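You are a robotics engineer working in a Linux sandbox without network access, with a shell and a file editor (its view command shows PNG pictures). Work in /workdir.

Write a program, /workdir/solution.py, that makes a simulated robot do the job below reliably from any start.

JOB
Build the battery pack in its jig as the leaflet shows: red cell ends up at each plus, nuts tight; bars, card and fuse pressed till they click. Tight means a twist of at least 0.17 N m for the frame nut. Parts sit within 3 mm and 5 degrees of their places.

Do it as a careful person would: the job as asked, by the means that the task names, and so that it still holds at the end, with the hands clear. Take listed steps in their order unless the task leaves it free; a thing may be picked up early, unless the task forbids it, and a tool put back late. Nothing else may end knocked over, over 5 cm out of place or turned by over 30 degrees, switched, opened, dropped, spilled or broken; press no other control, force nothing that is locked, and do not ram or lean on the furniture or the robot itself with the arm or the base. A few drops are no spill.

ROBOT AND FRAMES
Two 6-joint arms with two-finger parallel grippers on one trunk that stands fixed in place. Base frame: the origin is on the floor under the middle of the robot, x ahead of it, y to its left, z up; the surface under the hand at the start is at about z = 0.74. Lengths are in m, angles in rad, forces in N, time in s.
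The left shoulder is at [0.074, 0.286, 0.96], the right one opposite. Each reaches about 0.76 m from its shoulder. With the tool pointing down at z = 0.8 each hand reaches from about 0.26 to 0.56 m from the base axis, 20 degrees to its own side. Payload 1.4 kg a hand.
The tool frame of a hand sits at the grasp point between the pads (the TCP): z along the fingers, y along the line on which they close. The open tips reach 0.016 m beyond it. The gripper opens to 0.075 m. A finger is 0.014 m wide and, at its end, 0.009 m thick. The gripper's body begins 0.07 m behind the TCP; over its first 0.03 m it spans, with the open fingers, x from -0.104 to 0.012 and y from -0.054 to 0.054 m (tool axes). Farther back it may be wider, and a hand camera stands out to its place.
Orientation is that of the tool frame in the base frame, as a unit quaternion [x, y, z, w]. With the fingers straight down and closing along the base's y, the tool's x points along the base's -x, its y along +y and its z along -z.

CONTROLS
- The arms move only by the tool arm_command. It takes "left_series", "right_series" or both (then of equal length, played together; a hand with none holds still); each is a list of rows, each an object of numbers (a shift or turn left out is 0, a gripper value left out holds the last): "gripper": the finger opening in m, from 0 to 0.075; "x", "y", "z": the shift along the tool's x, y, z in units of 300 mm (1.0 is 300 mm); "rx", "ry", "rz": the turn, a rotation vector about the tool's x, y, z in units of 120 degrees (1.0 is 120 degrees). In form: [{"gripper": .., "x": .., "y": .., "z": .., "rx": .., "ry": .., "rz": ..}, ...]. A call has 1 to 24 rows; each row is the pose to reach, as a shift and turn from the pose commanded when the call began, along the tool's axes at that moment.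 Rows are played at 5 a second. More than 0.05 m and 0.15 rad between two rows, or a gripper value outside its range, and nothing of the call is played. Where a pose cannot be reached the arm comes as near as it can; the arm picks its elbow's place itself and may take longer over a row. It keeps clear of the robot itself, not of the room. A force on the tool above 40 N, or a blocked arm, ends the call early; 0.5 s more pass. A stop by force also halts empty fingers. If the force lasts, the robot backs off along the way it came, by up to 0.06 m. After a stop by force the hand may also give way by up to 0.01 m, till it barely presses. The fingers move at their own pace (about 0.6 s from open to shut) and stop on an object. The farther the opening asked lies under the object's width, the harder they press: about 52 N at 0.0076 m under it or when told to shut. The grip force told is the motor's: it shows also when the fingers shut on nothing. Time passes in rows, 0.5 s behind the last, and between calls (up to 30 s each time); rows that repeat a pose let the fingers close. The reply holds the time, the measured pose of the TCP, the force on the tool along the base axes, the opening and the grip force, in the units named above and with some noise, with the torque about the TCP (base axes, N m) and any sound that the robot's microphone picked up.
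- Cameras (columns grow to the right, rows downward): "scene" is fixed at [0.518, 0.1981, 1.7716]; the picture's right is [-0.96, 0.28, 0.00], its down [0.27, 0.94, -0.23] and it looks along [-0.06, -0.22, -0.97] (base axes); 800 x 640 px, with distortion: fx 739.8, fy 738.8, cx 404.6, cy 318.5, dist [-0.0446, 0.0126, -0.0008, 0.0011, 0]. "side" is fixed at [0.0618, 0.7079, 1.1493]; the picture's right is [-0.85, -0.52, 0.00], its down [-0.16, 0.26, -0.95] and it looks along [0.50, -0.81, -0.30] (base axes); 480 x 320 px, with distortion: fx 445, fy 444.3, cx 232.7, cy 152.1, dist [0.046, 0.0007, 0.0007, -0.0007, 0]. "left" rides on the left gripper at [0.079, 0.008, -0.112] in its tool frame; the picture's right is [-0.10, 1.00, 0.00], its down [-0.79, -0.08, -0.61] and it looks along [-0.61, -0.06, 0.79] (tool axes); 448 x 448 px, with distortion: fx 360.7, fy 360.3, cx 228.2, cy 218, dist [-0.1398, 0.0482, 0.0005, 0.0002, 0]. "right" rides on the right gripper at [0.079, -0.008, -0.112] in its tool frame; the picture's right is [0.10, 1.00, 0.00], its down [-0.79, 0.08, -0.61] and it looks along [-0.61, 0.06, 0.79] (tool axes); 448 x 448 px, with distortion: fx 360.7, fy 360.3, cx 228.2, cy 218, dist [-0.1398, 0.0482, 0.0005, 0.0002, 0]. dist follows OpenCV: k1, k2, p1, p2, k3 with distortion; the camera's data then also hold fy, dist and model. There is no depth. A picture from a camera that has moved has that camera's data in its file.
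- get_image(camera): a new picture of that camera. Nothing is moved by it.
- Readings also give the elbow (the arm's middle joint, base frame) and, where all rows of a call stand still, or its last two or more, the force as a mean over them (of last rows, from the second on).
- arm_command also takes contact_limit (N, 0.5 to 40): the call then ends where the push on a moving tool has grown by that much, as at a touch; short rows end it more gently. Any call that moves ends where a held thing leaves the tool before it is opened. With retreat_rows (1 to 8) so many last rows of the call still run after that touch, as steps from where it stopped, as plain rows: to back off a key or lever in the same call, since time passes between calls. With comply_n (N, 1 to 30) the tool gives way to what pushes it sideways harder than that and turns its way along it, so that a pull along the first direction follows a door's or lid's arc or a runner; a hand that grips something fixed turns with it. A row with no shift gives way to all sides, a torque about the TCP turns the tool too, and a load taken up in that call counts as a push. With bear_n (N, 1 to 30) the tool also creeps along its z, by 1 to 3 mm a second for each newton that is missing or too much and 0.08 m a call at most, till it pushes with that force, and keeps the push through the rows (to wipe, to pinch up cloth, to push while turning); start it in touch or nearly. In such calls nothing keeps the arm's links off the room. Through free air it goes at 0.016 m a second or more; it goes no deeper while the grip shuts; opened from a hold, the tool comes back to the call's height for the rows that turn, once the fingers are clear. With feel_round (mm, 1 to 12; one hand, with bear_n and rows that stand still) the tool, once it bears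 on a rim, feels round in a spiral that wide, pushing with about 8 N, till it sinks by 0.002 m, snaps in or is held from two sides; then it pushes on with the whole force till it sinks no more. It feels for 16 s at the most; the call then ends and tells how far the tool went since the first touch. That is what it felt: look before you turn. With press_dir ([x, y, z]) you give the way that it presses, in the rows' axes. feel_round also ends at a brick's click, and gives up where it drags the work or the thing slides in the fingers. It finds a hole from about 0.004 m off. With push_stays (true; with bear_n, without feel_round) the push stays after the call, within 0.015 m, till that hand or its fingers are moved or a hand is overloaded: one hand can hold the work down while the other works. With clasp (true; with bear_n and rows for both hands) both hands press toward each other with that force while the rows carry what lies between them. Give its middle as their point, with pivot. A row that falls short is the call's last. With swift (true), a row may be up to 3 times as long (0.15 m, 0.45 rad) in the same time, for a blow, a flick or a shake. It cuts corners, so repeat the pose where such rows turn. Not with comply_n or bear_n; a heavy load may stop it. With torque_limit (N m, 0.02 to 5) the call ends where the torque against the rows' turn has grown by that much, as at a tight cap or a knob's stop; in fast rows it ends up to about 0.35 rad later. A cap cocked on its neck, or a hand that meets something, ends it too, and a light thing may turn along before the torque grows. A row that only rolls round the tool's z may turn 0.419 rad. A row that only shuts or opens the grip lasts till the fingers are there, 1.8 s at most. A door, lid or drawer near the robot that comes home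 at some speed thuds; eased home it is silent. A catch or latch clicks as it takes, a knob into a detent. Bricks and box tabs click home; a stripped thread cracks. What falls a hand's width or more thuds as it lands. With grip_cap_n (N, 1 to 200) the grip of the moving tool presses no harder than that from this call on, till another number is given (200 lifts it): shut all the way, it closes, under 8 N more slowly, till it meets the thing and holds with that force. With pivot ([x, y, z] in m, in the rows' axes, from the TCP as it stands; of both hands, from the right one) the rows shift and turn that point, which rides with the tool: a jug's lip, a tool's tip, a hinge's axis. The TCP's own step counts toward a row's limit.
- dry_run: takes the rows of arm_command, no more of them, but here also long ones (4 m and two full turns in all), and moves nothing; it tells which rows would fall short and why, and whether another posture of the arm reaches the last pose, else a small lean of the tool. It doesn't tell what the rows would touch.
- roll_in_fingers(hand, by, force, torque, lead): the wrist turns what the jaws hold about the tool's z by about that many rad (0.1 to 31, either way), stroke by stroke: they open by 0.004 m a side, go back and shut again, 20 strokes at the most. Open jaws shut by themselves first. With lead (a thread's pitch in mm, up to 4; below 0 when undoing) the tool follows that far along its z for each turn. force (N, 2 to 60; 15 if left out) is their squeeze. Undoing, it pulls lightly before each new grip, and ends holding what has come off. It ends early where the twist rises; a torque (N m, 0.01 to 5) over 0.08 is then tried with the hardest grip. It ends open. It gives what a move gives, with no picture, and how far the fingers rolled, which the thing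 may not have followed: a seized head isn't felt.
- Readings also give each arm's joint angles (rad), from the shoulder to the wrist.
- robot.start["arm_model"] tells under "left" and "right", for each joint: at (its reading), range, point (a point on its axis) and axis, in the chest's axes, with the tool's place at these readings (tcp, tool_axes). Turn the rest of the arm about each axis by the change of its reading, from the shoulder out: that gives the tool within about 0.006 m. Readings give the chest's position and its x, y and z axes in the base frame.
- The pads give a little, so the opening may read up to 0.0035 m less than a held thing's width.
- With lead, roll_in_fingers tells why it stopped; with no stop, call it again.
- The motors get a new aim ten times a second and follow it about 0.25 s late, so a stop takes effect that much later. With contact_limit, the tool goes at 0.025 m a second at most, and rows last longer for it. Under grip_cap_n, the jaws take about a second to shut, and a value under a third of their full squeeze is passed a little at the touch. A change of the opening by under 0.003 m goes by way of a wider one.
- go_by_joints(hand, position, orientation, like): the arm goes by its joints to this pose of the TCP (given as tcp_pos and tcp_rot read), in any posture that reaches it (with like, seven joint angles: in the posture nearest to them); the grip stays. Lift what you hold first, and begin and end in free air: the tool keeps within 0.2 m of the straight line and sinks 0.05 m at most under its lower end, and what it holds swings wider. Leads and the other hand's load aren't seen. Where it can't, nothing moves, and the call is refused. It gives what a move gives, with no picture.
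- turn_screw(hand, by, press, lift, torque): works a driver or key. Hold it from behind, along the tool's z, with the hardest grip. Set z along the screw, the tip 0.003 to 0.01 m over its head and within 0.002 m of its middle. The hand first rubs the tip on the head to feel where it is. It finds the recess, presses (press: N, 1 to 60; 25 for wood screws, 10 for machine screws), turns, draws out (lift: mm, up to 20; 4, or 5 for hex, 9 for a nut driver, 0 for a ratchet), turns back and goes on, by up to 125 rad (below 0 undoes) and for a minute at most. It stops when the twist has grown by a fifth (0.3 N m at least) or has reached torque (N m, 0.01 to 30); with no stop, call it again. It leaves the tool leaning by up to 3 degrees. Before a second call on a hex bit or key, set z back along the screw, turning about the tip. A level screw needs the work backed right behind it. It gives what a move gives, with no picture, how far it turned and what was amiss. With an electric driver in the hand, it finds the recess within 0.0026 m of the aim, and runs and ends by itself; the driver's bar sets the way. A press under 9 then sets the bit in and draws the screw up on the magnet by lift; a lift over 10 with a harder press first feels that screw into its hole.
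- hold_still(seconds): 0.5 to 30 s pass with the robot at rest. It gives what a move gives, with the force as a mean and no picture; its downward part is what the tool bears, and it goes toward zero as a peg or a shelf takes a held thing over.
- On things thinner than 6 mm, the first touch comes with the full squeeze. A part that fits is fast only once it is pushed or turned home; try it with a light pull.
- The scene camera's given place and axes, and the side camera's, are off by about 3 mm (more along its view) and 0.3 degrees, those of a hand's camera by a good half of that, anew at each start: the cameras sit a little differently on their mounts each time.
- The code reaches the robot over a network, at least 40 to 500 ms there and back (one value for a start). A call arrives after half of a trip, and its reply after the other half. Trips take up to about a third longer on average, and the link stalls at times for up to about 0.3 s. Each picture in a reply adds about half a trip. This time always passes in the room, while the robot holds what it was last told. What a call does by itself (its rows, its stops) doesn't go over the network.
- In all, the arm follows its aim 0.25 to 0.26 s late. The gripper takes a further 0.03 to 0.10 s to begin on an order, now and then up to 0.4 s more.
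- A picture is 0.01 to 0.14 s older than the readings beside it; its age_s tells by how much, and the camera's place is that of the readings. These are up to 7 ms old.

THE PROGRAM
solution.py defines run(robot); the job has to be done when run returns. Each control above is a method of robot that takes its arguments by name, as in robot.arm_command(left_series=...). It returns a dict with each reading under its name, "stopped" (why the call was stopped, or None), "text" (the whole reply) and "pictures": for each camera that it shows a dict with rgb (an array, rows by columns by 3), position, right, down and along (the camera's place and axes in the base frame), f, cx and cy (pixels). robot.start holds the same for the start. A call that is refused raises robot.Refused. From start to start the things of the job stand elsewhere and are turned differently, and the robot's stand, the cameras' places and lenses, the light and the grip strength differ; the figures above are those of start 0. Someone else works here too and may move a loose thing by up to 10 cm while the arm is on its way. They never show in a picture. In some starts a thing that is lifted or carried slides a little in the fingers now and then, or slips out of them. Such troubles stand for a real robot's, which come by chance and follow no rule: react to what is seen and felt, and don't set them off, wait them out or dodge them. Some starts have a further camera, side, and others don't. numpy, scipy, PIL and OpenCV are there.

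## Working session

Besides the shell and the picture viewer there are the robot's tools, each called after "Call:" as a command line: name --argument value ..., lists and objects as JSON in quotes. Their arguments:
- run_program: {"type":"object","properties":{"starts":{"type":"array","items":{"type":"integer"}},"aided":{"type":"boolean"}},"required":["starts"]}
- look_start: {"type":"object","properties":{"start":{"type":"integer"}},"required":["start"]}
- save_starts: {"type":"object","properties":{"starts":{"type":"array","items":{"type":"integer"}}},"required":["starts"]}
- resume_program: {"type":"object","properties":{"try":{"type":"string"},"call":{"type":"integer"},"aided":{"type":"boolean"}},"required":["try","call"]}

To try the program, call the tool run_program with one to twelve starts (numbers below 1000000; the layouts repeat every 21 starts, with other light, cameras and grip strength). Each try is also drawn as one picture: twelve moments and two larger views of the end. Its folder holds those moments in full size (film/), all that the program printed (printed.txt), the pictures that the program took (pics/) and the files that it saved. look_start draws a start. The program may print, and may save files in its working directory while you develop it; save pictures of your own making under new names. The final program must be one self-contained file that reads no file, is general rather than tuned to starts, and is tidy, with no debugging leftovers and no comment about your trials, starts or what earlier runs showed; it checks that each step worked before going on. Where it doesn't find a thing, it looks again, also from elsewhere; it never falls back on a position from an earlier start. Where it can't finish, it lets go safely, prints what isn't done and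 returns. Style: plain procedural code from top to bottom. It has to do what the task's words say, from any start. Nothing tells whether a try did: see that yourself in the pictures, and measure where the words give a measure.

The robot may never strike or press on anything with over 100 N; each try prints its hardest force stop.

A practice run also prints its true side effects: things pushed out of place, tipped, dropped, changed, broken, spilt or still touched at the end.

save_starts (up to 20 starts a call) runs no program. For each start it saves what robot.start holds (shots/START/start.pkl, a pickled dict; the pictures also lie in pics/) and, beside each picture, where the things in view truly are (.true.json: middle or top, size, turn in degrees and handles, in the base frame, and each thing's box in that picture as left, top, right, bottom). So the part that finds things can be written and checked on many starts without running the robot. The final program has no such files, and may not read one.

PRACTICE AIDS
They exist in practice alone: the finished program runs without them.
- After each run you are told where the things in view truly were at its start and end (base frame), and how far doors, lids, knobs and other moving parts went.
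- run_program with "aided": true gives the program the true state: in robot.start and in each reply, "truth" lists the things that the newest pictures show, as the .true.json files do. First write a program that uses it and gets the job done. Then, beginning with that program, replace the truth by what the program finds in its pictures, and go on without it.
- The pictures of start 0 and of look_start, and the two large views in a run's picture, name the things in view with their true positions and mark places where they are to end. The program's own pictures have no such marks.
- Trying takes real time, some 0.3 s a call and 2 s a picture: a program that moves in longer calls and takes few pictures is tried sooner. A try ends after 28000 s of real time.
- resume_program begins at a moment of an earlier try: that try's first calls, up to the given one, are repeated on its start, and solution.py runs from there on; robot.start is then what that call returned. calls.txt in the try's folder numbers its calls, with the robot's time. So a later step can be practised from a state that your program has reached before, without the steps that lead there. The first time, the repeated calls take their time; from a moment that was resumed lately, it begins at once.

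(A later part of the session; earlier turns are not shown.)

```bash
cd /workdir && cat src/d_vision.py src/b_parts.py; cat dev/hooks.py; cat dev/short.py
```

```text
# ---------------------------------------------------------------- pictures

def project(shot, points):
    """Pixels of points that are given in the camera's axes."""
    depth = np.maximum(points[..., 2], 5)
    x, y = points[..., 0] / depth, points[..., 1] / depth
    k1, k2, p1, p2, k3 = shot.dist
    r2 = np.minimum(x * x + y * y, 1.5)
    scale = 1 + r2 * (k1 + r2 * (k2 + r2 * k3))
    bent = [x * scale + 2 * p1 * x * y + p2 * (r2 + 2 * x * x), y * scale + p1 * (r2 + 2 * y * y) + 2 * p2 * x * y]
    return np.stack(bent, -1) * shot.focus + shot.centre


def pixels_of(shot, points):
    return project(shot, apply(np.linalg.inv(where(shot.camera)), points))


def sample(image, pixels, outside=0):
    """The image at a grid of pixels (rows by columns by 2)."""
    if not pixels.size:
        return np.zeros(pixels.shape[:2] + image.shape[2:], image.dtype)
    return cv2.remap(image, np.float32(pixels), None, cv2.INTER_LINEAR, borderValue=(outside,) * 4)


def blur(image, width):
    return cv2.GaussianBlur(image, (0, 0), width)


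def fill(mask, pixels, value=1):
    cv2.fillConvexPoly(mask, cv2.convexHull(np.int32(np.round(np.clip(pixels, -9999, 9999)))), value)


def tint_of(rgb):
    """Red against green, and yellow against blue, whatever the brightness."""
    red, green, blue = np.moveaxis(rgb, -1, 0)
    return np.stack([red - green, (red + green) / 2 - blue], -1) / (rgb.mean(-1, keepdims=True) + 12)


def gradients(rgb):
    smooth = blur(rgb, 0.6)
    return [cv2.Sobel(smooth, cv2.CV_32F, dx, 1 - dx, ksize=1) / 2 for dx in (1, 0)]


def edge_field(rgb):
    """Each pixel's edge as a vector at twice its angle, near 1 long where it is clear."""
    gx, gy = gradients(rgb)
    xx, yy, xy = (gx * gx).sum(2), (gy * gy).sum(2), (gx * gy).sum(2)
    faint = (0.05 * blur(rgb.mean(2), 2) + 3) ** 2
    return np.dstack([xx - yy, 2 * xy]) / (xx + yy + faint)[..., None]


def robot_mask(shot):
    """Where the robot hides the view."""
    mask = np.zeros(shot.rgb.shape[:2], np.uint8)
    for arm in world.arms:
        if shot.camera is arm.camera:
            for block in hand_blocks(arm.gap)[:-3]:
                fill(mask, project(shot, apply(np.linalg.inv(arm.camera.local), block)))
        elif shot.camera is world.scene:
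            hand, joints = where(arm), bends(arm, arm.read)
            for block in hand_blocks(arm.gap):
                fill(mask, pixels_of(shot, apply(hand, block + 8 * np.sign(block - block.mean(0)))))
            leans = np.cumsum(np.r_[0, joints[1:4]]) + (np.pi / 2, 0, 0, 0)
            links = np.c_[np.outer(np.sin(leans), (np.cos(joints[0]), np.sin(joints[0]))), np.cos(leans)]
            knots = arm.foot + np.cumsum(links * np.array(arm.links)[:, None], 0)
            for ends in zip(knots, knots[1:]):
                fill(mask, pixels_of(shot, np.vstack([end + 50 * lattice(BOTH, BOTH, BOTH) for end in ends])))
    return cv2.dilate(mask, np.ones((7, 7), np.uint8))


def white_balance(shot):
    """The gains that give the table, which is the greenest of the wide surfaces, its usual colour."""
    pixels = pixels_of(shot, lattice(np.arange(330, 630, 5), np.arange(-300, 300, 5), [table_level()]))[None]
    colours = sample(blur(shot.rgb, 1), pixels)[sample(shot.mask, pixels, 1) == 0]
    redness = tint_of(colours)[:, 0]
    gains = TABLE_RGB / np.median(colours[redness <= np.percentile(redness, 30)], 0)
    return np.float32(gains / gains.mean())


def develop(picture, camera):
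    """Works out from a picture all that the fits need."""
    rgb = np.float32(picture["rgb"])
    shot = Record(camera=camera, rgb=rgb, dist=picture.get("dist", np.zeros(5)), gradients=gradients(rgb),
                  focus=np.array([picture["f"], picture.get("fy", picture["f"])]),
                  centre=np.array([picture["cx"], picture["cy"]]), field=edge_field(rgb), likeness={})
    shot.mask = robot_mask(shot)
    if camera.balance is None:
        camera.balance = white_balance(shot)
    shot.tint = tint_of(blur(rgb, 0.7) * camera.balance)
    shot.glare = blur(np.float32(np.sort(rgb, 2)[..., 1] > 235), 0.7)
    return shot


def colour_map(shot, index):
    """From 0 to 1: how like a colour each pixel is."""
    if index not in shot.likeness:
        line, width, washed = list(COLOURS.values())[index]
        likeness = washed * shot.glare
        for start, end in np.float32([line[:-1], line[1:]]).transpose(1, 0, 2):
            share = np.clip((shot.tint - start) @ (end - start) / length(end - start) ** 2, 0, 1)[..., None]
            likeness = np.maximum(likeness, np.exp(-0.5 * (length(shot.tint - start - share * (end - start)) / width) ** 2))
        shot.likeness[index] = likeness
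    return shot.likeness[index]


# ---------------------------------------------------------------- fitting parts to a picture

def is_hidden(eye, points, blockers):
    """Which points lie behind a solid of one of these (shape, pose) pairs."""
    hidden = np.zeros(len(points), bool)
    rays = (points - eye) / length(points - eye)[:, None]
    for shape, place in blockers:
        middle = apply(place, shape.middle) - eye
        near = np.flatnonzero(middle @ middle - (rays @ middle) ** 2 < shape.radius ** 2)
        if not len(near):
            continue
        start = apply(np.linalg.inv(place), eye)
        ray = (points[near] - eye) @ place[:3, :3] + 1e-9
        for solid in shape.solids:
            a, b = (solid.low + 0.3 - start) / ray, (solid.high - 0.3 - start) / ray
            enter, leave = np.minimum(a, b).max(1), np.maximum(a, b).min(1)
            if solid.round:
                away, radius = start[:2] - (solid.low + solid.high)[:2] / 2, (solid.high - solid.low)[0] / 2 - 0.3
                square, dot = (ray[:, :2] ** 2).sum(1), ray[:, :2] @ away
                half = np.sqrt(np.maximum(dot ** 2 - square * (away @ away - radius ** 2), 0))
                enter, leave = np.maximum(enter, (-dot - half) / square), np.minimum(leave, (half - dot) / square)
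            hidden[near] |= np.maximum(enter, 0) < np.minimum(leave, 1)
    return hidden


def facing_edges(shape, place, eye):
    """The edge samples of a shape that face the eye, as rows of point and direction."""
    toward = apply(np.linalg.inv(place), eye) - shape.edges[:, :3]
    a, b = ((toward * shape.edges[:, k:k + 3]).sum(1) > 0 for k in (6, 9))
    rows = shape.edges[np.where(shape.edges[:, 12] > 0, a != b, a | b)]
    return np.c_[apply(place, rows[:, :3]), rows[:, 3:6] @ place[:3, :3].T]


def in_sight(shot, camera, subjects, blockers):
    """The edge samples and colour probes of these (shape, pose) pairs that a camera at this pose sees."""
    edges, probes, colours, eye = [], [], [], camera[:3, 3]
    for shape, place in subjects:
        edges.append(facing_edges(shape, place, eye))
        toward = apply(np.linalg.inv(place), eye) - shape.probes[:, :3]
        facing = np.flatnonzero((toward * shape.probes[:, 3:]).sum(1) > 0.4 * length(toward))
        facing = facing[np.random.default_rng(0).permutation(len(facing))[:150]]
        probes.append(apply(place, shape.probes[facing, :3]))
        colours.append(shape.colours[facing])
    edges, probes, colours = np.vstack(edges), np.vstack(probes), np.concatenate(colours)
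    points = np.vstack([edges[:, :3], probes])
    local = apply(np.linalg.inv(camera), points)
    pixels = project(shot, local)
    seen = (length(local[:, :2]) < 1.1 * local[:, 2]) & (sample(shot.mask, pixels[None], 1)[0] == 0)
    seen &= ((pixels > 4) & (pixels < np.array(shot.mask.shape[::-1]) - 5)).all(1)
    seen[seen] = ~is_hidden(eye, points[seen], blockers)
    on_edge, on_face = seen[:len(edges)], seen[len(edges):]
    return Record(edges=edges[on_edge], probes=probes[on_face], colours=colours[on_face], share=on_edge.sum() / max(len(on_edge), 1))


def flow(shot, view, points):
    """The pixels of points, and how they move with a small motion of the frame they are given in."""
    pixels = project(shot, apply(view, points))
    shifts = np.stack([project(shot, apply(view, points + 0.01 * e)) - pixels for e in np.eye(3)], -1) / 0.01
    return pixels, np.concatenate([shifts, np.cross(points[:, None], shifts)], -1)


def edge_flow(shot, view, edges):
    """As flow, with each sample's normal and length in the picture."""
    pixels, slopes = flow(shot, view, edges[:, :3])
    along = np.einsum("nij,nj->ni", slopes[..., :3], edges[:, 3:])
    size = length(along) + 1e-9
    return pixels, slopes, along[:, ::-1] * (1, -1) / size[:, None], size


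def rough_search(shot, view, sight, prior):
    """The motion within the prior that best lays the model over the picture's edges and colours."""
    pixels, slopes, normals, size = edge_flow(shot, view, sight.edges[::len(sight.edges) // 250 + 1])
    doubled = np.float32(np.c_[normals[:, 0] ** 2 - normals[:, 1] ** 2, 2 * normals.prod(1)] * size[:, None] / size.sum())
    every = len(sight.probes) // 80 + 1
    spots, spot_slopes = flow(shot, view, sight.probes[::every])
    colours = sight.colours[::every]
    root = np.linalg.cholesky(prior)
    _, widths, modes = np.linalg.svd((slopes @ root).reshape(-1, 6) / np.sqrt(len(pixels)), full_matrices=False)
    modes, best, reach = root @ modes.T / widths, np.zeros(6), 3 * widths
    while reach[0] > 1.6:
        step = 1.5
        while np.prod(2 * (reach // step) + 1) > 5000:
            step *= 1.15
        tries = best + lattice(*[np.arange(-n, n + 1) * step for n in reach // step])
        motions = np.float32(tries @ modes.T)
        moved_pixels = (motions @ np.float32(slopes).reshape(-1, 6).T).reshape(len(tries), -1, 2) + np.float32(pixels)
        score = sample(blur(shot.field, 0.5 * step), moved_pixels).reshape(len(tries), -1) @ doubled.ravel()
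        score *= max(1, step / 2.5)
        for colour in set(colours):
            moved_spots = spots[colours == colour] + np.einsum("nij,tj->tni", spot_slopes[colours == colour], motions)
            score += 0.5 * sample(colour_map(shot, colour), moved_spots).sum(1) / len(spots)
        best = tries[np.argmax(score - 0.006 * ((tries / widths) ** 2).sum(1))]
        reach = np.minimum(reach, step if step > 1.5 else 0)
    return modes @ best


def nearest_edges(shot, pixels, normals, reach):
    """How far along its normal each sample finds an edge in the picture, and how clear that is (0 to 1)."""
    steps = np.arange(-reach - 0.5, reach + 0.6, 0.5)
    line = pixels[:, None] + normals[:, None] * steps[:, None]
    aside = (normals[:, ::-1] * (1, -1))[:, None]
    gx, gy = (sum(sample(image, line + k * aside) for k in (-1, 0, 1)) / 3 for image in shot.gradients)
    nx, ny = normals.T[:, :, None, None]
    across, along = length(gx * nx + gy * ny), length(gx * ny - gy * nx)
    faint = 0.02 * sample(shot.rgb, line).mean((1, 2))[:, None] + 2
    inner = across[:, 1:-1]
    peak = (inner >= across[:, :-2]) & (inner > across[:, 2:]) & (inner > faint) & (inner > 1.5 * along[:, 1:-1])
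    merit = peak * np.sqrt(np.minimum(inner, 30)) * np.exp(-(steps[1:-1] / reach) ** 2)
    best = merit.argmax(1) + 1
    a, b, c = (across[np.arange(len(pixels)), best + k] for k in (-1, 0, 1))
    clarity = (merit.max(1) > 0) * np.minimum(0.4 * b / faint[:, 0], 1)
    return steps[best] + 0.25 * (a - c) / np.minimum(a - 2 * b + c, -1e-6), clarity


def fine_search(shot, view, edges, prior, motion):
    """Draws the model's edges onto the picture's: the motion, its information and the share that fits."""
    stiffness = np.linalg.inv(prior)
    for reach in (3, 2.5, 2):
        pixels, slopes, normals, size = edge_flow(shot, moved(view, motion), edges)
        misses, found = nearest_edges(shot, pixels, normals, reach)
        rows, worth, step = np.einsum("ni,nij->nj", normals, slopes), np.minimum(size, 6) / 3, np.zeros(6)
        for _ in range(4):
            weights = worth * found / (1 + ((misses - rows @ step) * 2.5 / reach) ** 2) ** 2
            weight = rows.T @ (rows * weights[:, None])
            step = np.linalg.solve(weight + stiffness, rows.T @ (weights * misses) - stiffness @ motion)
        motion = motion + step
    return motion, weight, np.average(found * (np.abs(misses - rows @ step) < 1), weights=worth)


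def colour_match(shot, view, sight):
    """From 0 to 1: how well the colours agree, away from the blurred edges. The worst colour counts most."""
    spots, outline = project(shot, apply(view, sight.probes)), project(shot, apply(view, sight.edges[:, :3]))
    clear = np.minimum(length(spots[:, None] - outline).min(1) / 2.5, 1) ** 2 + 1e-6
    matches, weights = [0.5], [0.5]
    for colour in set(sight.colours):
        own = sight.colours == colour
        likeness = sample(colour_map(shot, colour), spots[None, own])[0]
        matches.append(np.average(np.r_[likeness, 0.5], weights=np.r_[clear[own], 0.5]))
        weights.append(min(clear[own].sum(), 12))
    return 1 / np.average(1 / (np.array(matches) + 0.2), weights=weights) - 0.2


def fit(shot, subjects, blockers, prior):
    """Fits (shape, pose) pairs to a picture as one body. The motion is given in the first one's frame."""
    into = np.linalg.inv(subjects[0][1])
    subjects, blockers = ([(shape, into @ place) for shape, place in pairs] for pairs in (subjects, blockers))
    camera = into @ where(shot.camera)
    view = np.linalg.inv(camera)
    sight = in_sight(shot, camera, subjects, subjects + blockers)
    if len(sight.edges) < 15:
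        return None
    motion = rough_search(shot, view, sight, prior)
    sight = in_sight(shot, np.linalg.inv(moved(view, motion)), subjects, subjects + blockers)
    if len(sight.edges) < 15:
        return None
    motion, weight, support = fine_search(shot, view, sight.edges, prior, motion)
    colour = colour_match(shot, moved(view, motion), sight)
    return Record(motion=motion, weight=weight, support=support, colour=colour, share=sight.share,
                  quality=support + 0.6 * colour)


def relative_slope(node, camera):
    """How a node moves against the camera, in its own axes, with the filter's states."""
    place, slope = locate(node)
    return np.linalg.inv(adjoint(place)) @ (slope - locate(camera)[1])


def known(*left_out):
    return [thing for thing in world.things if thing.found and not any(thing is other for other in left_out)]


def placed(things):
    return [(thing.shape, where(thing)) for thing in things]


# ---------------------------------------------------------------- the parts
# A part is made of boxes and upright rods; x is its depth, y its length, z = 0 its underside.
# Very thin ones are prints and hole rims.

def box(x, y, z, colour=None):
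    low, high = np.array([np.sort(s) if np.ndim(s) else (-s, s) for s in (x, y, z)], float).T
    return Record(low=low, high=high, colour=colour, round=False)


def rod(x, y, radius, z, colour=None):
    solid = box((x - radius, x + radius), (y - radius, y + radius), z, colour)
    solid.round = True
    return solid


def skin(level):
    return level - 0.1, level + 0.1


def screws(x, y, level):
< truncated lines 302-319 >
... for a in BOTH for y in (-75, -25, 25, 75)]
STRIPES = (((47, 88), "red"), (43, "yellow"), ((-88, -47), "blue"))
SOLIDS = {
    "jig": [box(44.7, 144.6, (0, 11), "wood"), *screws(39.5, 139.3, 11)]
    + [box(37.8, (b * 123.7, b * 131.5), (11, 18), "wood") for b in BOTH]
    + [box((a * 29.4, a * 37.8), (b * 85.5, b * 123.7), (11, 18), "wood") for a in BOTH for b in BOTH],
    "cell rack": [box(50, 100.1, (0, 21.7), "wood"), *screws(44, 94, 21.7)]
    + [rod(x, y, 10.3, skin(21.7)) for x, y in RACK_HOLES],
    "card rack": [box(50, 40, (0, 16.9), "wood"), *screws(44, 34, 16.9), box((-26.9, -23.1), 31.8, skin(16.9))]
    + [box((27.5, 31.1), (b * 3.3, b * 12.8), skin(16.9)) for b in BOTH],
    "holder": [box(28.1, 122, (0, 17.7), "grey"), box((-21, -17.3), (-65.6, -4.3), skin(17.7))]
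    + [box((-20.8, -17.6), (y - 4, y + 4), skin(17.7)) for y in (42.1, 58.1)]
    + [rod(ROW, y, 9.5, skin(17.7)) for y in POCKETS]
    + [rod(ROW, y, 6.45, (17.7, 61), "grey") for y in POSTS]
    + [rod(ROW, y, 2.9, (61, 88)) for y in POSTS],
    "frame": [box(15.15, 121.9, (0, 12.3), "grey")]
    + [rod(0, y, 4.8, skin(12.3)) for y in POCKETS] + [rod(0, y, 3.8, skin(12.3)) for y in POSTS]
    + [box((a * 10.85, a * 15.25), y, skin(12.3), colour) for a in BOTH for y, colour in STRIPES]
    + [box(skin(a * 15.15), y, (0, 12.3), colour) for a in BOTH for y, colour in STRIPES],
    "plus cell": cell((58.1, 63.1), rod(0, 0, 8, skin(64.8), "red"), rod(0, 0, 3.5, skin(64.9))),
    "minus cell": cell((1.7, 6.7), rod(0, 0, 7.55, skin(64.8), "silver")),
    "nut": [rod(0, 0, 11.75, (5.9, 15.7), "brass"), rod(0, 0, 6.8, (0, 5.9)), rod(0, 0, 3.8, skin(15.7))],
    "blue bar": bar(2, "blue"),
    "yellow bar": bar(4, "yellow"),
    "red bar": bar(2, "red"),
    "card": [box(1, 30, (0, 39.8), "green"), box((1, 3.5), 27.5, (18.3, 38.9))]
    + [box(skin(-1), (y - 1.4, y + 1.4), (0, 9.25)) for y in 4.2 * np.arange(-6, 7) - 0.2]
    + [box((-3, -1), (y - 4, y + 4), (20.7, 30.8)) for y in (-20.1, -8, 8, 20.1)],
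    "fuse": [box(4.35, 14.2, (11.2, 30.6), "orange")]
    + [box(0.5, (b * 4.7, b * 11.5), (0, 11.2), "silver") for b in BOTH],
}


def is_round(kind):
    return kind.endswith(("cell", "nut"))


def is_print(solid):
    return min(solid.high - solid.low) < 0.5


def outline_of(solid):
    """The corners of a solid's cross-section."""
    middle, half = (solid.high + solid.low)[:2] / 2, (solid.high - solid.low)[:2] / 2
    if not solid.round:
        return middle + half * np.array([(-1, -1), (1, -1), (1, 1), (-1, 1)])
    angles = np.arange(24) * np.pi / 12
    return middle + 1.005 * half * np.c_[np.cos(angles), np.sin(angles)]


def is_inside(solid, points, margin):
    away = np.abs(points - (solid.high + solid.low) / 2) / ((solid.high - solid.low) / 2 + margin)
    return (away.max(1) < 1) & ((length(away[:, :2]) < 1) | (not solid.round))


def edges_of(solid, step):
    """Rows of point, direction times length, the two face normals, and 1 if it is only a contour."""
    rows, up = [], np.array([0, 0, 1.0])
    size = solid.high - solid.low
    ring = np.c_[outline_of(solid), np.zeros(24 if solid.round else 4)]
    sides = np.roll(ring, -1, 0) - ring
    normals = np.cross(sides, up) / length(sides)[:, None]

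    def line(start, along, face, other, contour=0):
        parts = evenly(0, 1, step / length(along))
        rows.extend(np.r_[start + part * along, along / len(parts), face, other, contour] for part in parts)

    for i, (corner, side) in enumerate(zip(ring, sides)):
        if length(side) > 1 or solid.round:
            line(corner + solid.high[2] * up, side, up, normals[i])
            if size[2] > 1:
                line(corner + solid.low[2] * up, side, -up, normals[i])
        if size[2] > 1:
            line(corner + solid.low[2] * up, size[2] * up, normals[i - 1], normals[i], solid.round)
    return np.array(rows)


def faces_of(solid, step):
    """Rows of point and normal, spread over the surface."""
    rows = []
    for axis in (2,) if solid.round else (0, 1, 2):
        for sign, level in ((-1, solid.low[axis]), (1, solid.high[axis])):
            spans = [[level] if k == axis else evenly(solid.low[k], solid.high[k], step) for k in range(3)]
            rows += [np.r_[point, sign * np.eye(3)[axis]] for point in lattice(*spans)]
    if solid.round and not is_print(solid):
        ring = outline_of(solid)[::2]
        normals = (ring - ring.mean(0)) / length(ring - ring.mean(0))[:, None]
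        rows += [np.r_[point, z, normal, 0] for point, normal in zip(0.99 * ring + 0.01 * ring.mean(0), normals)
                 for z in evenly(solid.low[2], solid.high[2], step)]
    rows = np.array(rows)
    return rows[is_inside(solid, rows[:, :3], 0.01)]


@cache
def shape_of(kind):
    solids = SOLIDS[kind]
    corners = [np.array([(*xy, z) for xy in outline_of(s) for z in (s.low[2], s.high[2])]) for s in solids]
    low, high = np.vstack(corners).min(0), np.vstack(corners).max(0)
    step = 2 if length(high - low) < 100 else 3.5
    edges, probes, colours = [], [], []
    for solid in solids:
        lines, faces = edges_of(solid, step), faces_of(solid, step)
        for other in solids:
            if other is not solid:
                margin = 1.5 * (is_print(other) and not is_print(solid))
                faces = faces[~is_inside(other, faces[:, :3] + 0.05 * faces[:, 3:], margin)]
                covered = is_inside(other, lines[:, :3] + 0.3 * (lines[:, 6:9] - lines[:, 9:12]), 0) & (lines[:, 12] == 0)
                lines[covered, 6:9] = lines[covered, 9:12]
        edges.append(lines)
        if solid.colour:
            probes.append(faces)
            colours += [list(COLOURS).index(solid.colour)] * len(faces)
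    return Record(edges=np.vstack(edges), probes=np.vstack(probes), colours=np.array(colours),
                  solids=[s for s in solids if not is_print(s)],
                  corners=[c for c, s in zip(corners, solids) if not is_print(s)],
                  middle=(low + high) / 2, radius=length(high - low) / 2)

import pickle,os,time,traceback
from PIL import Image
np.set_printoptions(linewidth=200,suppress=True,precision=2)
D=Record(n=0,t=0,t0=time.time(),pics=0,cap=3300)
import builtins
LOG=open('log.txt','a',buffering=1)
def print(*a,**k): builtins.print(*a,**{**k,'file':LOG})
def say(*a): print(*a); builtins.print(*a)
def fmt(v): return '['+' '.join(f'{x:.1f}' for x in v)+']'
def six(v): return fmt(np.asarray(v)*[1,1,1,57.3,57.3,57.3])
class Spy:
    def __init__(s,r): s.r=r; s.start=r.start; s.Refused=r.Refused
    def __getattr__(s,name):
        f=getattr(s.r,name)
        def g(**k):
            if time.time()-D.t0>D.cap: raise SystemError('real-time cap')
            r=f(**k); D.n+=1
            if 'time' in r:
                D.t=r['time']; h=k.get('hand') or ('left' if 'left_series' in k else 'right'); rows=k.get(h+'_series',[])
                std=('time','left','right','chest')
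                extra=[l for l in r['text'].split('\n') if not l.startswith(std) or 'hand' in l[:12]]
                last=[rows[-1].get(c,0)*300 for c in 'xyz'] if rows else []
                a=[x for x in world.arms if x.name==h][0]
                print(f"  {D.n} t{D.t:.0f} {name[:4]} {h[0]} n{len(rows)} d{fmt(a.read[:3,:3]@last) if rows else ''} got{fmt(read_pose(r,h)[:3,3]-a.read[:3,3])} F{fmt(r[h+'_wrist_force'])}{' Mz%.2f G%.0f'%(r[h+'_moment'][2],r[h+'_grasp_force']) if 'torque_limit' in k or 'grip_cap_n' in k else ''} gap{r[h+'_finger_gap']*1000:.1f}",{a:b for a,b in k.items() if 'series' not in a} or '',r['stopped'] or '',*extra)
            elif name=='dry_run': print(' ',D.n,'dry',r['text'][:100])
            return r
        return g
def draw(shot,s=2):
    im=cv2.resize(np.uint8(shot.rgb),None,fx=s,fy=s,interpolation=cv2.INTER_CUBIC)
    pl=placed(known())
    if pl:
        sg=in_sight(shot,where(shot.camera),pl,pl)
        for p in pixels_of(shot,sg.edges[:,:3]): cv2.circle(im,tuple(np.round(((p+.5)*s-.5)*16).astype(int)),9,(255,0,255),-1,cv2.LINE_AA,4)
    return im
def state():
    return {k:v for k,v in world.__dict__.items() if k not in('robot','last','faults')}
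def slim():
    for t in world.things: t.__dict__.pop('grips',None); t.__dict__.pop('result',None)
def checkpoint(extra=None):
    slim(); pickle.dump((state(),D.n,extra),open(f'ck{D.n:04d}.pkl','wb')); print('CHECKPOINT',D.n,f'real {time.time()-D.t0:.0f}s')
_develop=develop
def develop(picture,camera):
    shapes=[t.__dict__.pop('shape') for t in world.things]; slim()
    pickle.dump((picture,camera,state()),open(f'p{D.n:04d}.pkl','wb'))
    for t,s in zip(world.things,shapes): t.shape=s
    return _develop(picture,camera)
_look=look
def look(arm):
    before=where(arm); loc=[t.local for t in world.things]
    shot=_look(arm); out=[]
    for t,l in zip(world.things,loc):
        if t.found and t.seen is not None:
            d=offset(l,t.local); big=length(d[:3])>.4 or t is arm.held
            if big or not t.seen: out.append(f"{t.kind}{'' if t.seen else '!!'} {t.result.support:.2f}/{t.result.colour:.2f}"+(six(d) if big else '') if t.result else t.kind+'!!none')
    print(f'  {D.n} look {arm.name[0]} hand',six(offset(before,where(arm))),' '.join(out))
    return shot
_pick=pick
def pick(leg):
    pit=lambda M:round(np.arctan2(-M[2,0],-M[2,2])/DEG)
    if leg.spot: print(f"PICK w{leg.width:.0f} to {leg.spot.base.kind} lean {offset(leg.spot.local,leg.spot.held)[4]:.2f} {leg.thing.kind} {leg.arm.name} at{fmt(where(leg.thing)[:3,3])} cost {leg.cost:.1f} legs {len(leg.legs)} pitch {pit(where(leg.thing)@leg.grip)}/{pit(pose_of(leg.spot)@leg.grip)} pad{fmt(apply(leg.grip,(0,0,PAD)))}")
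    return _pick(leg)
def restore(robot,path):
    st,D.n,extra=pickle.load(open(path,'rb')); world.__dict__.update(st); world.robot=robot
    for t in world.things: t.shape=shape_of(t.kind)
    for s,n in zip(world.seats,leaflet_steps()): s.__dict__.update({k:v for k,v in n.__dict__.items() if k not in ('part','done')})
    return extra
def rel(thing,spot):
    d=offset(pose_of(spot),where(thing)); R=where(spot.base)[:3,:3].T
    return fmt(R@(where(thing)[:3,3]-pose_of(spot)[:3,3]))+fmt(R@pose_of(spot)[:3,:3]@d[3:]*57.3)
_in=is_in
def is_in(thing,spot,h):
    v=_in(thing,spot,h)
    if getattr(D,'lastin',None)==(D.n,v): return v
    D.lastin=(D.n,v); print(f'      in? {v} {thing.kind} out {standing_out(thing,spot):.1f}',rel(thing,spot)); return v
def traced(name):
    f=globals()[name]
    def g(arm,*a,**o):
        t=arm.held if getattr(D,'held',None) is arm.held else None
        b=t and rel(t,D.spot); f(arm,*a,**o)
        if t: print('      '+name,t.kind,b.split(']')[0]+'] ->',rel(t,D.spot))
    globals()[name]=g
traced('lower'); traced('bear_down')
_lu=line_up
def line_up(arm,spot,aim,rim): D.spot=spot; D.held=arm.held; print('    AIM',fmt(aim),round(rim,1)); return _lu(arm,spot,aim,rim)
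_pd0=put_down
def put_down(arm,spot): D.spot=spot; D.held=arm.held; print('PUT',arm.held.kind,fmt(pose_of(spot)[:3,3])); return _pd0(arm,spot)
_pp=plan_press
def plan_press(thing,spot):
    w=_pp(thing,spot); M=where(thing)@w[1]; print('THUMB',thing.kind,w[0].name,'z',M[:3,2],'x',M[:3,0]); return w
_sd=slide_doubt
def slide_doubt(shot,thing):
    d=_sd(shot,thing)
    if d[0]>.5: print('      SLID',thing.kind,d[0])
    return d
_ch=clear_hands
def clear_hands(): print('CLEAR HANDS'); _ch()
_pd=plan_drag
def plan_drag(thing):
    w=_pd(thing)
    if w: M=where(thing)@w.tool; print('DRAG',w.pressed,thing.kind,w.arm.name,fmt(where(thing)[:3,3]),'shift',fmt(w.shift),'z',M[:3,2],'x',M[:3,0])
    return w
_lose=lose
def lose(thing): print('LOSE',thing.kind,fmt(where(thing)[:3,3])); _lose(thing)
_search=search
def search(shot,thing,turns,least):
    _search(shot,thing,turns,least)
    if D.n>8: print('   search',thing.kind,least,thing.seen,[(round(r[0],2),fmt((where(r[1])@r[2])[:3,3]),round(r[2][2,2],1)) for r in world.last[:2]])
_nt=note_trouble
def note_trouble(trouble):
    if not isinstance(trouble,Trouble): print('EXCEPTION',''.join(traceback.format_exception(trouble)[-4:]))
    print('TROUBLE',end=' '); _nt(trouble)
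_att=attempt
def attempt(step,*a):
    _att(step,*a)
    if step is advance and a[0].done:
        D.out.append(f"{a[0].kind[:4]} {D.t-D.last:.0f}"); D.last=D.t; print('SEAT',D.out[-1],f'real {time.time()-D.t0:.0f}')
D.out=[]; D.last=0
_pf=plan_fetch
def plan_fetch(thing):
    w=_pf(thing)
    if w: print('FETCH',thing.kind,w.roll)
    return w
_hm=height_map
D.ghosts=False
def height_map(things):
    extra=[]
    if D.ghosts and any(t is world.seats[0].part for t in things) and len(things)>5:
        for s in world.seats[9:15]:
            extra.append(Record(kind='x',shape=shape_of(s.kind),parent=world.seats[0].part,local=s.local,slot=slice(STATES-6,STATES)))
    return _hm(list(things)+extra)
def probe():
    front=world.leaflets.argmax(0); cols=np.flatnonzero(world.leaflets.any(0)&(np.abs(MAP_Y)<230))
    y=float(np.clip(-200,MAP_Y[cols[0]]+60,MAP_Y[cols[-1]]-60)); xf=MAP_X[front[int((y-MAP_Y[0])/CELL)]]; arm=world.arms[1]
    say('leaflet front',xf,y,MAP_Y[cols[[0,-1]]])
    for h,p in ((110,55),(160,65),(210,70),(260,75)):
        yaw=np.arctan2(y+286,xf-74); T=pointing_down((xf-50,y,table_level()+h),yaw,p*DEG)@pose((0,0,-TIP))
        travel(arm,T,0); T2=pose((h/1.9+70,0,0))@T
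        for _ in range(3):
            r=go(arm,T2,5,contact_limit=4); say('PROBE',h,fmt(apply(where(arm),(0,0,TIP))-(xf,y,table_level())),fmt(arm.force),r['stopped'])
            if length(arm.force)>6 or not r['stopped']: break
        go(arm,T)
_sink=sink_in
def sink_in(arm,spot):
    if D.drop:
        D.drop-=1; j=route(arm,hand_over(arm,spot,60)); n=np.random.default_rng(D.n).integers(3,len(j)*6//10); sweep(arm,j[:n+9])
        t=arm.held; print('DROP',t.kind,fmt(where(t)[:3,3])); set_fingers(arm,t.width+8); set_fingers(arm,0); check_hold(arm)
    _sink(arm,spot)
_install=install
def install(arm,seat,spot):
    if seat.kind in ('frame','nut') or seat.kind.endswith('bar'):
        if D.drop: sink_in(arm,spot)
        t=arm.held; look(arm); put_down(arm,spare_spot(arm)); seat.done=True; return
    _install(arm,seat,spot)
def fill(*a,**k): return _fill(*a,**k)
def _fill(mask, pixels, value=1): cv2.fillConvexPoly(mask, cv2.convexHull(np.int32(np.round(np.clip(pixels, -9999, 9999)))), value)
def run(robot):
    robot=Spy(robot); k=int(os.getcwd().split('start')[-1]); D.cap=CAP; D.drop=0
    try:
        set_up(robot); get_bearings()
        if k in PROBES: probe()
        for i in [0]+DROPS.get(k,[15,16]):
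            seat=world.seats[i]; D.drop=int(k in DROPS and i>0); D.ghosts=i>14 and k not in DROPS
            for _ in range(9):
                if not seat.done: attempt(advance,seat)
            if not seat.done: D.out.append(seat.kind+' FAILED')
        [park(a) for a in world.arms]; look_from_above()
    except SystemError: D.out.append('CAP')
    except Exception: traceback.print_exc(file=__import__('sys').stdout)
    say(', '.join(D.out),f'real {time.time()-D.t0:.0f}')
```

```bash
cd /workdir && cat ev.sh lg.sh; ls runs | grep 033; for k in 308 323; do echo == $k; grep -n -E "PICK|AIM|lower|bear_down|in\?|SEAT|TROUBLE|THUMB|SLID|heard" runs/033_start$k/log.txt | awk '/PICK.*card/{f=1} f' | cut -c1-190 | head -90; done
```

```text
#!/bin/bash
# key events
/workdir/lg.sh $1 $2 $3 | grep -v "^  [0-9]* \(look\|dry\)\|^   search\|CHECKP\|^PROBE" | awk '!/^  [0-9]+ t/ || /bear_n|heard|FORCE|roll|blocked|reach/' | sed "s/ n[0-9]* d\[[^]]*\]//; s/{'contact_limit': 5}//; s/^ *//" | cut -c1-${W:-150} | uniq
#!/bin/bash
# lg.sh run [from] [to]
f=/workdir/runs/$1/log.txt; [ -f $f ] || f=/workdir/runs/$1/printed.txt
sed -e "s/; the commanded pose now lies on the row's line, as far along as the tool got//g; s/the force on the tool changed by as much as was asked/TOUCH/g; s/'grip_cap_n'/cap/; s/'torque_limit'/tl/; s/ {'contact_limit': 5}//; s/; the commanded pose is now the measured one//g; s/, 'press_dir': \[[^]]*\]//; s/stopped in row [0-9]* ([a-z]* hand): //g; s/stops so far: [0-9]*, the hardest at [0-9]* N//; s/np.float64//g; s/ (the readings are from after the stop)//g; s/it sank and bears again, or is held from two sides/SANK/g; s/the [a-z]* tool went since the first touch://; s/the force on the tool passed its limit at/FORCE/g; s/ arm_ / /; s/-0\.0\b/0/g; s/ 0\.0\b/ 0/g"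 $f | awk -v a=${2:-0} -v b=${3:-99999} '{ if ($1 ~ /^[0-9]+$/) n=$1+0; if (n>=a && n<=b) print }' | cut -c1-${W:-260}
033_start306
033_start307
033_start308
033_start309
033_start310
033_start311
033_start312
033_start313
033_start314
033_start320
033_start323
033_start326
== 308
717:PICK w6 to holder lean -0.16 card right at[447.4 -390.2 745.1] cost 48.2 legs 1 pitch 5/5 pad[0.0 0.0 35.5]
727:    AIM [0.0 0.0] 14.7
738:      lower card [0.3 -0.4 16.6] -> [1.0 0.2 5.7][-0.3 -9.2 0.0]
740:      in? True card out 5.6 [0.1 0.7 5.1][-0.4 -9.0 0.1]
745:      in? True card out 1.9 [-0.4 -0.0 1.7][-0.2 0.3 0.1]
746:THUMB card right z [-0.  0. -1.] x [-0. -1. -0.]
754:  638 t1158 arm_ r n7 d[-0.0 0.1 -8.0] got[0.2 0.1 -3.4] F[-0.3 0.2 2.0] gap0.0 {'contact_limit': 5} stopped in row 6 (right hand): the force on the tool changed by as much as was asked;
758:SEAT card 56 real 2214
759:PICK w28 to node lean 0.00 fuse right at[557.4 -236.4 746.6] cost 44.3 legs 2 pitch -5/-5 pad[-5.2 0.0 22.0]
775:      lower fuse [0.4 0.4 11.6] -> [0.8 0.8 -1.1][0.2 0.3 0.3]
779:PICK w28 to card rack lean 0.17 fuse right at[272.7 -412.8 746.6] cost 33.4 legs 1 pitch -25/65 pad[-7.6 0.0 22.0]
791:    AIM [-1.2 0.0] 12.2
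798:      lower fuse [-1.8 0.6 14.5] -> [1.9 -0.5 7.1][-0.2 8.6 0.1]
800:      in? True fuse out 8.8 [2.2 -1.2 8.3][-0.2 8.4 0.1]
804:PICK w9 to holder lean 0.17 fuse right at[447.7 -391.4 748.4] cost 48.2 legs 1 pitch 5/5 pad[0.0 0.0 26.0]
816:    AIM [0.0 0.0] 12.2
825:      lower fuse [0.2 -0.2 14.4] -> [0.1 -1.3 9.3][0.1 -9.6 0.0]
830:      bear_down fuse [0.1 -1.3 9.3] -> [1.7 -1.4 6.3][0.1 -10.8 0.1]
831:      SLID fuse 1.4
833:      in? True fuse out 6.7 [-1.6 -1.0 5.9][1.2 -9.8 0.1]
838:      in? True fuse out 3.6 [-1.2 0.5 3.5][0.6 0.1 0.0]
839:THUMB fuse right z [-0.  0. -1.] x [-0. -1. -0.]
849:  718 t1317 arm_ r n19 d[-0.0 0.0 -0.0] got[0.0 -2.7 -6.2] F[-2.4 3.0 26.0] gap0.0 {'bear_n': 25, 'press_dir': [-0.003144024365704566, -0.0038884771553564876, 0.9999874973499421]}  heard
856:SEAT fuse 162 real 2529
== 323
765:PICK w6 to holder lean -0.16 card right at[444.0 -406.4 741.9] cost 48.3 legs 1 pitch 6/5 pad[0.0 0.0 35.5]
777:    AIM [0.0 0.0] 14.7
789:      lower card [0.5 1.0 17.6] -> [-0.5 0.4 14.1][-0.1 -9.3 0.1]
791:      bear_down card [-0.5 0.4 14.1] -> [-0.7 0.0 5.5][-1.3 -10.1 0.1]
793:      in? True card out 6.3 [-0.2 -0.1 5.4][-1.2 -10.0 0.2]
798:      in? True card out 1.7 [-0.8 0.3 1.6][0.1 0.8 0.4]
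799:THUMB card right z [ 0.  0. -1.] x [-0. -1. -0.]
809:  684 t1229 arm_ r n7 d[-0.0 0.1 -8.0] got[-0.1 -0.3 -4.4] F[0.1 0.8 2.0] gap0.0 {'contact_limit': 5} stopped in row 7 (right hand): the force on the tool changed by as much as was asked
813:SEAT card 74 real 2380
814:PICK w28 to card rack lean -0.17 fuse right at[381.4 -270.9 743.4] cost 34.1 legs 1 pitch -25/65 pad[7.6 -0.0 22.0]
827:    AIM [-1.2 0.0] 12.2
833:      lower fuse [-1.6 0.1 15.6] -> [0.9 -1.4 5.9][-0.5 9.2 0.3]
835:      in? True fuse out 6.6 [2.0 -1.6 6.0][-0.5 8.9 0.3]
839:PICK w9 to holder lean -0.17 fuse right at[444.3 -408.3 745.1] cost 48.2 legs 1 pitch 5/5 pad[0.0 0.0 26.0]
852:    AIM [0.0 0.0] 12.2
862:      lower fuse [1.0 0.1 14.5] -> [1.6 0.5 12.6][0.0 -9.9 -0.1]
865:      bear_down fuse [1.6 0.5 12.6] -> [3.1 2.1 12.2][0.2 -12.4 0.2]
867:      in? False fuse out 14.7 [2.6 0.5 14.0][0.1 -11.7 -0.0]
869:    AIM [0.0 0.0] 13.7
879:      lower fuse [0.8 -0.5 16.4] -> [1.0 -1.4 13.8][-0.4 -9.7 -0.1]
883:      bear_down fuse [1.0 -1.4 13.8] -> [4.2 0.1 12.6][-0.5 -12.4 0.3]
885:      in? False fuse out 15.2 [3.2 -1.1 14.5][-0.4 -11.8 0.2]
887:    AIM [-1.3 0.0] 14.2
898:      lower fuse [-0.2 0.5 16.5] -> [0.4 0.6 14.0][0.3 -10.0 0.2]
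903:      bear_down fuse [0.4 0.6 14.0] -> [4.1 2.3 13.3][-0.3 -12.4 0.4]
905:      in? False fuse out 15.1 [3.6 0.3 14.3][-0.4 -12.0 0.3]
907:    AIM [1.3 0.0] 14.2
916:TROUBLE the right hand is held up
922:    AIM [0.0 0.0] 11.2
930:      lower fuse [0.3 0.1 12.9] -> [-0.0 1.1 -0.3][0.2 0.6 0.4]
932:      in? True fuse out -0.0 [0.0 2.6 -0.1][0.3 0.5 0.3]
937:      in? False fuse out -11.2 [145.4 -332.2 -13.3][-1.0 -1.5 -180.0]
938:      in? False fuse out -11.2 [145.4 -332.2 -13.3][-1.0 -1.5 -180.0]
939:PICK w9 to holder lean -0.17 fuse right at[445.1 -405.0 744.0] cost 51.5 legs 1 pitch 16/15 pad[0.0 0.0 26.0]
951:    AIM [0.0 0.0] 12.2
964:      lower fuse [0.6 -0.4 14.9] -> [0.2 -0.5 15.0][-0.1 -9.1 -0.6]
968:      bear_down fuse [0.2 -0.5 15.0] -> [0.6 -0.9 14.6][1.1 -9.0 -0.7]
970:      in? False fuse out 16.4 [1.0 -1.7 15.6][1.3 -8.9 -0.7]
972:    AIM [0.0 0.0] 15.2
979:TROUBLE the right hand is held up
985:    AIM [0.0 0.0] 11.2
993:      lower fuse [-0.1 -0.2 13.1] -> [-0.5 -0.8 3.7][-0.0 -0.2 -0.0]
995:      in? True fuse out 3.5 [-0.5 -0.3 3.4][0.1 -0.2 -0.1]
1000:      in? False fuse out -8.6 [143.9 -336.8 -10.9][3.5 -0.0 179.9]
1001:      in? False fuse out -8.6 [143.9 -336.8 -10.9][3.5 -0.0 179.9]
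1002:PICK w9 to holder lean -0.27 fuse right at[444.7 -407.3 746.3] cost 55.3 legs 1 pitch 25/25 pad[0.0 0.0 26.0]
1014:    AIM [0.0 0.0] 12.2
1027:      lower fuse [1.7 0.2 15.2] -> [3.2 1.4 13.9][0.5 -16.0 -0.3]
1031:      bear_down fuse [3.2 1.4 13.9] -> [-4.7 -3.5 11.5][0.5 -16.3 0.1]
1033:      in? False fuse out 10.2 [-1.1 -0.9 9.2][1.0 -17.4 0.0]
1035:    AIM [0.0 0.0] 12.2
1044:      lower fuse [0.8 -0.0 14.2] -> [1.9 0.5 13.9][0.2 -15.7 -0.1]
1048:      bear_down fuse [1.9 0.5 13.9] -> [-3.2 -4.1 12.5][0.9 -15.6 -0.5]
1050:      in? False fuse out 11.5 [-0.9 -2.0 10.5][1.1 -16.5 -0.2]
1052:    AIM [-1.3 0.0] 12.2
1063:      lower fuse [-0.3 0.8 16.0] -> [0.0 0.8 13.9][0.3 -15.6 0.2]
1066:      bear_down fuse [0.0 0.8 13.9] -> [-4.1 -5.4 9.7][2.1 -16.3 0.2]
1068:      in? False fuse out 10.0 [-1.1 -4.9 8.6][2.8 -17.1 0.9]
1070:    AIM [1.3 0.0] 12.2
1080:      lower fuse [2.3 -0.6 15.2] -> [2.8 0.1 14.0][-0.5 -15.4 -0.1]
1084:      bear_down fuse [2.8 0.1 14.0] -> [-1.5 -2.5 12.4][-0.3 -15.8 -0.2]
1086:      in? False fuse out 12.9 [-1.4 -2.8 12.1][-0.4 -15.9 -0.2]
1088:    AIM [0.0 1.2] 12.2
1099:      lower fuse [1.0 1.6 15.2] -> [3.3 3.5 14.0][0.3 -15.4 -0.0]
1103:      bear_down fuse [3.3 3.5 14.0] -> [-4.8 -0.9 13.9][0.4 -16.3 -0.6]
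1105:      in? False fuse out 13.4 [-3.3 0.5 12.5][0.5 -17.0 0.0]
1107:    AIM [0.0 -1.2] 12.4
1119:      lower fuse [2.8 0.3 16.3] -> [4.0 1.1 14.1][0.4 -15.8 -0.0]
1125:      bear_down fuse [4.0 1.1 14.1] -> [-0.5 2.1 14.2][0.9 -17.2 -0.9]
1127:      in? False fuse out 13.9 [1.5 3.4 12.8][1.1 -17.7 -0.3]
1129:TROUBLE the fuse does not go into its place
1135:    AIM [0.0 0.0] 11.2
1137:TROUBLE the fuse has shifted too far in the fingers
1141:    AIM [0.0 0.0] 12.2
1143:TROUBLE the fuse has shifted too far in the fingers
1156:      in? False fuse out -11.1 [146.0 -336.1 -10.9][-0.6 -0.6 179.9]
1157:PICK w9 to holder lean -0.17 fuse right at[445.3 -407.8 745.2] cost 53.8 legs 1 pitch 0/0 pad[0.0 0.0 29.0]
1171:    AIM [0.0 0.0] 12.2
1179:      lower fuse [0.5 0.2 14.3] -> [1.8 -0.5 14.0][-0.6 -9.7 -0.1]
1184:      bear_down fuse [1.8 -0.5 14.0] -> [4.9 0.4 13.7][-1.2 -12.3 -0.1]
1186:      in? False fuse out 15.6 [4.4 -0.1 14.7][-1.3 -12.0 0.1]
1188:    AIM [0.0 0.0] 14.6
1200:      lower fuse [0.4 0.5 16.2] -> [1.7 0.0 13.7][-0.1 -10.0 0.0]
1204:      bear_down fuse [1.7 0.0 13.7] -> [4.3 0.7 13.2][-0.7 -11.9 0.2]
1206:      in? False fuse out 15.4 [4.6 -0.5 14.5][-0.8 -11.8 0.4]
1208:    AIM [-1.3 0.0] 14.6
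1218:      lower fuse [-0.5 0.1 16.7] -> [0.6 0.3 13.6][0.2 -9.9 -0.4]
```

```bash
cd /workdir && W=330 ./lg.sh 033_start323 705 745 | cut -c1-330; cat sh3.py; cat sh.py
```

```text
  705 look r hand [-0.6 -0.2 0.9 -0.1 -0.2 0.1] fuse 0.93/0.91[0.1 0 0 0.1 0.1 0]
      in? True fuse out 6.6 [2.0 -1.6 6.0][-0.5 8.9 0.3]
  706 t1270 r n3 d[0.0 0 0] got[-1.1 0.4 -0.8] F[0.6 -0.2 1.0] gap34.5  
  707 t1272 r n3 d[0.0 0 25.0] got[-1.4 1.2 25.5] F[-1.0 -0.8 -2.0] gap34.5  
  708 look r hand [0.9 0 1.1 0.1 0 0.2] fuse 0.95/0.87[0.6 1.7 0.4 0 -0.2 0.1]
PICK w9 to holder lean -0.17 fuse right at[444.3 -408.3 745.1] cost 48.2 legs 1 pitch 5/5 pad[0.0 0 26.0]
  710 t1281 r n17 d[11.6 -1.3 21.7] got[14.2 -1.0 24.1] F[1.2 -0.6 -0.1] gap34.5  
  711 t1282 r n3 d[0 0 0] got[-1.3 -0.4 -1.2] F[0.0 0.8 1.0] gap22.4  
  712 look r hand [-0.3 -0.2 0.3 0.1 0 0.2] 
  713 t1284 r n4 d[-0.4 0.4 -21.3] got[-1.1 -1.0 -20.9] F[0.5 0.3 1.7] gap22.4  
  714 look r hand [0.8 0 0.3 0.1 0 0.1] 
  715 t1286 r n4 d[0.7 0.3 -20.0] got[1.8 -2.3 -19.0] F[1.1 -0.3 -0.5] gap22.4  
  716 t1287 r n2 d[-1.1 2.2 -1.1] got[-1.1 2.2 -2.5] F[1.4 -1.1 0.3] gap22.4  
  717 t1288 r n2 d[0.0 -0.1 1.4] got[0.3 0.3 0.3] F[-2.1 -0.1 -0.6] gap22.4  
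  718 t1289 r n3 d[0.0 0 0] got[0.3 0.4 -0.2] F[0.9 -0.5 0.4] gap7.7  
  719 t1291 r n4 d[0.0 0.1 39.9] got[-1.1 0.6 39.2] F[0.3 0.1 -1.3] gap7.7  
  720 t1297 r n24 d[-106.2 277.7 82.3] got[-106.2 277.6 82.2] F[2.3 1.4 0.3] gap7.7  
  721 t1300 r n12 d[-47.4 54.7 -78.3] got[-47.4 52.5 -77.3] F[-0.6 -0.1 1.1] gap7.7  
    AIM [0.0 0] 12.2
  722 look r hand [0.6 -1.2 -0.6 -0.1 -0.2 0.2] red bar 0.77/0.81[-0.4 -0.1 0 0 0 0] fuse 0.80/0.75[0.1 0.8 0.3 0.5 -0.2 0.1]
  723 t1302 r n3 d[-1.1 2.4 -16.1] got[-2.0 3.1 -16.2] F[-0.3 -0.6 0.5] gap7.7  
  724 look r hand [0.8 -1.2 -0.4 -0.1 0 0.1] fuse 0.68/0.72[0.0 0 0 0 0 -0.1]
  725 t1304 r n2 d[-0.1 0.2 -2.9] got[-1.0 0.9 -2.7] F[-1.3 -2.5 0] gap7.7  
  726 t1305 r n2 d[0.9 -0.7 -0.1] got[0.5 -0.6 -0.2] F[0.0 0 0.4] gap7.7  
  727 t1306 r n2 d[0.2 -0.2 0] got[-1.2 -1.2 -1.7] F[1.9 1.1 -0.6] gap7.7  
  728 t1307 r n2 d[1.2 0.7 1.7] got[1.7 0.9 1.5] F[0.0 -0.6 -0.5] gap7.7  
  729 t1308 r n9 d[-0.1 0.1 -11.6] got[0.1 0.8 -1.7] F[-0.6 -0.7 3.2] gap7.7 TOUCH TOUCH
  730 t1310 r n8 d[0 0.1 -9.9] got[0.5 -0.4 -0.2] F[-0.7 -0.2 3.2] gap7.7 TOUCH TOUCH
      lower fuse [1.0 0.1 14.5] -> [1.6 0.5 12.6][0.0 -9.9 -0.1]
  731 t1327 r n10 d[0.0 0 0] got[-0.5 0 -1.1] F[1.7 1.4 8.4] gap7.7 {'bear_n': 8, 'feel_round': 4}   [0.0002, 0.0001, -0.0003]
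  732 t1328 r n2 d[6.8 3.9 3.3] got[0.5 0.5 0.8] F[1.5 1.7 2.7] gap7.7  
      bear_down fuse [1.6 0.5 12.6] -> [3.1 2.1 12.2][0.2 -12.4 0.2]
  733 look r hand [1.4 0 -1.7 -0.4 0.1 0] fuse 0.80/0.73[0 0 0 0 0 0]
      in? False fuse out 14.7 [2.6 0.5 14.0][0.1 -11.7 0]
  734 t1330 r n2 d[0.1 -0.1 9.0] got[-1.0 1.4 6.7] F[0.6 0.3 -0.6] gap7.7  
    AIM [0.0 0] 13.7
  735 look r hand [0.2 -0.6 0.3 -0.2 -0.1 -0.1] fuse 0.77/0.75[0.0 0.1 0 0 -0.1 0]
  736 t1332 r n2 d[-0.6 -2.2 -1.5] got[-1.4 0.1 -1.3] F[-1.1 -0.2 -0.3] gap7.7  
  737 t1333 r n2 d[0.4 -2.5 0] got[-0.3 -2.8 -0.8] F[-0.5 0.1 -0.5] gap7.7  
  738 look r hand [-0.5 -0.8 -0.2 0 -0.1 -0.1] fuse 0.71/0.72[0.0 0 0.1 0.1 0 0]
  739 t1335 r n2 d[0.2 -0.3 -2.2] got[-1.5 -0.6 -1.6] F[-2.6 -1.5 0] gap7.7  
  740 t1336 r n2 d[1.7 0.2 -0.5] got[1.0 0 -0.4] F[-1.0 -0.1 1.5] gap7.7  
  741 t1337 r n2 d[0.6 0.2 -0.1] got[0.7 -0.3 0] F[-0.6 -0.9 0.9] gap7.7  
  742 t1338 r n11 d[-0.1 0.1 -13.4] got[0.2 -0.9 -2.4] F[-1.4 -0.7 0.7] gap7.7 TOUCH TOUCH
  743 t1340 r n9 d[-0.1 0.1 -11.0] got[0.0 0.1 -0.1] F[-2.2 -0.6 2.6] gap7.7 {'contact_limit': 7} TOUCH TOUCH
      lower fuse [0.8 -0.5 16.4] -> [1.0 -1.4 13.8][-0.4 -9.7 -0.1]
  744 t1357 r n10 d[0 0 0] got[-0.4 0 -1.5] F[-0.2 0.2 9.1] gap7.7 {'bear_n': 8, 'feel_round': 4}   [0.0005, -0.0003, -0.0001]
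  745 t1358 r n2 d[3.7 1.2 2.6] got[0.4 0.1 0.2] F[-1.2 -0.2 7.1] gap7.7  
# crops with the fuse slots drawn: sh3.py run n...
from sh import *
ims=[]; size=110; s=4
for a in sys.argv[1:]:
    run,n=a.split(':'); shot=relook(run,int(n)); t=first('fuse'); h=first('holder')
    p=np.clip(pixels_of(shot,apply(where(h),(-18.7,50,17.7))[None])[0],size/2,448-size/2); x,y=np.int32((p-size/2)*s)
    raw=cv2.resize(np.uint8(shot.rgb),None,fx=s,fy=s,interpolation=cv2.INTER_CUBIC); ov=draw(shot,s)
    for yy in (42.1,58.1):
        q=pixels_of(shot,apply(where(h),np.array([(-20.8,yy-4,17.7),(-17.6,yy-4,17.7),(-17.6,yy+4,17.7),(-20.8,yy+4,17.7)])))
        cv2.polylines(ov,[np.int32((q+.5)*s)],True,(0,255,0),1)
    im=np.vstack([i[y:y+size*s,x:x+size*s] for i in (raw,ov)]).copy(); cv2.putText(im,a[-8:]+str((np.linalg.inv(where(h))@where(t))[:3,3].round(1)-(-18.7,50.1,6.5)),(5,25),0,.6,(255,255,0),2); ims.append(im)
save(grid(ims,4),'/workdir/v/a.png')
# usage: sh.py run n1 n2 ... : replays the looks and draws overlays (prefix r: raw)
from lib import *
def load(run,n):
    pic,cam,st=pickle.load(open(f'/workdir/runs/{run}/p{n:04d}.pkl','rb')); world.__dict__.update(st)
    for t in world.things: t.shape=shape_of(t.kind)
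    return pic,cam
def relook(run,n):
    pic,cam=load(run,n)
    class Rb:
        def get_image(s,camera): return {'pictures':{camera:pic},'text':''}
    world.robot=Rb()
    return look(cam.parent) if cam.parent else develop(pic,cam)
if __name__=='__main__':
    ims=[]
    for a in sys.argv[2:]:
        shot=relook(sys.argv[1],int(a.lstrip('r'))); s=2 if shot.camera.parent else 1
        im=cv2.resize(np.uint8(shot.rgb),None,fx=s,fy=s,interpolation=cv2.INTER_CUBIC) if a[0]=='r' else draw(shot,s)
        if len(sys.argv)>6: im=cv2.resize(im,None,fx=.7,fy=.7,interpolation=cv2.INTER_AREA)
        cv2.putText(im,a,(5,25),0,.8,(255,255,0),2); ims.append(im)
    save(grid(ims,2 if len(ims)<5 else 3),'/workdir/v/a.png')
```

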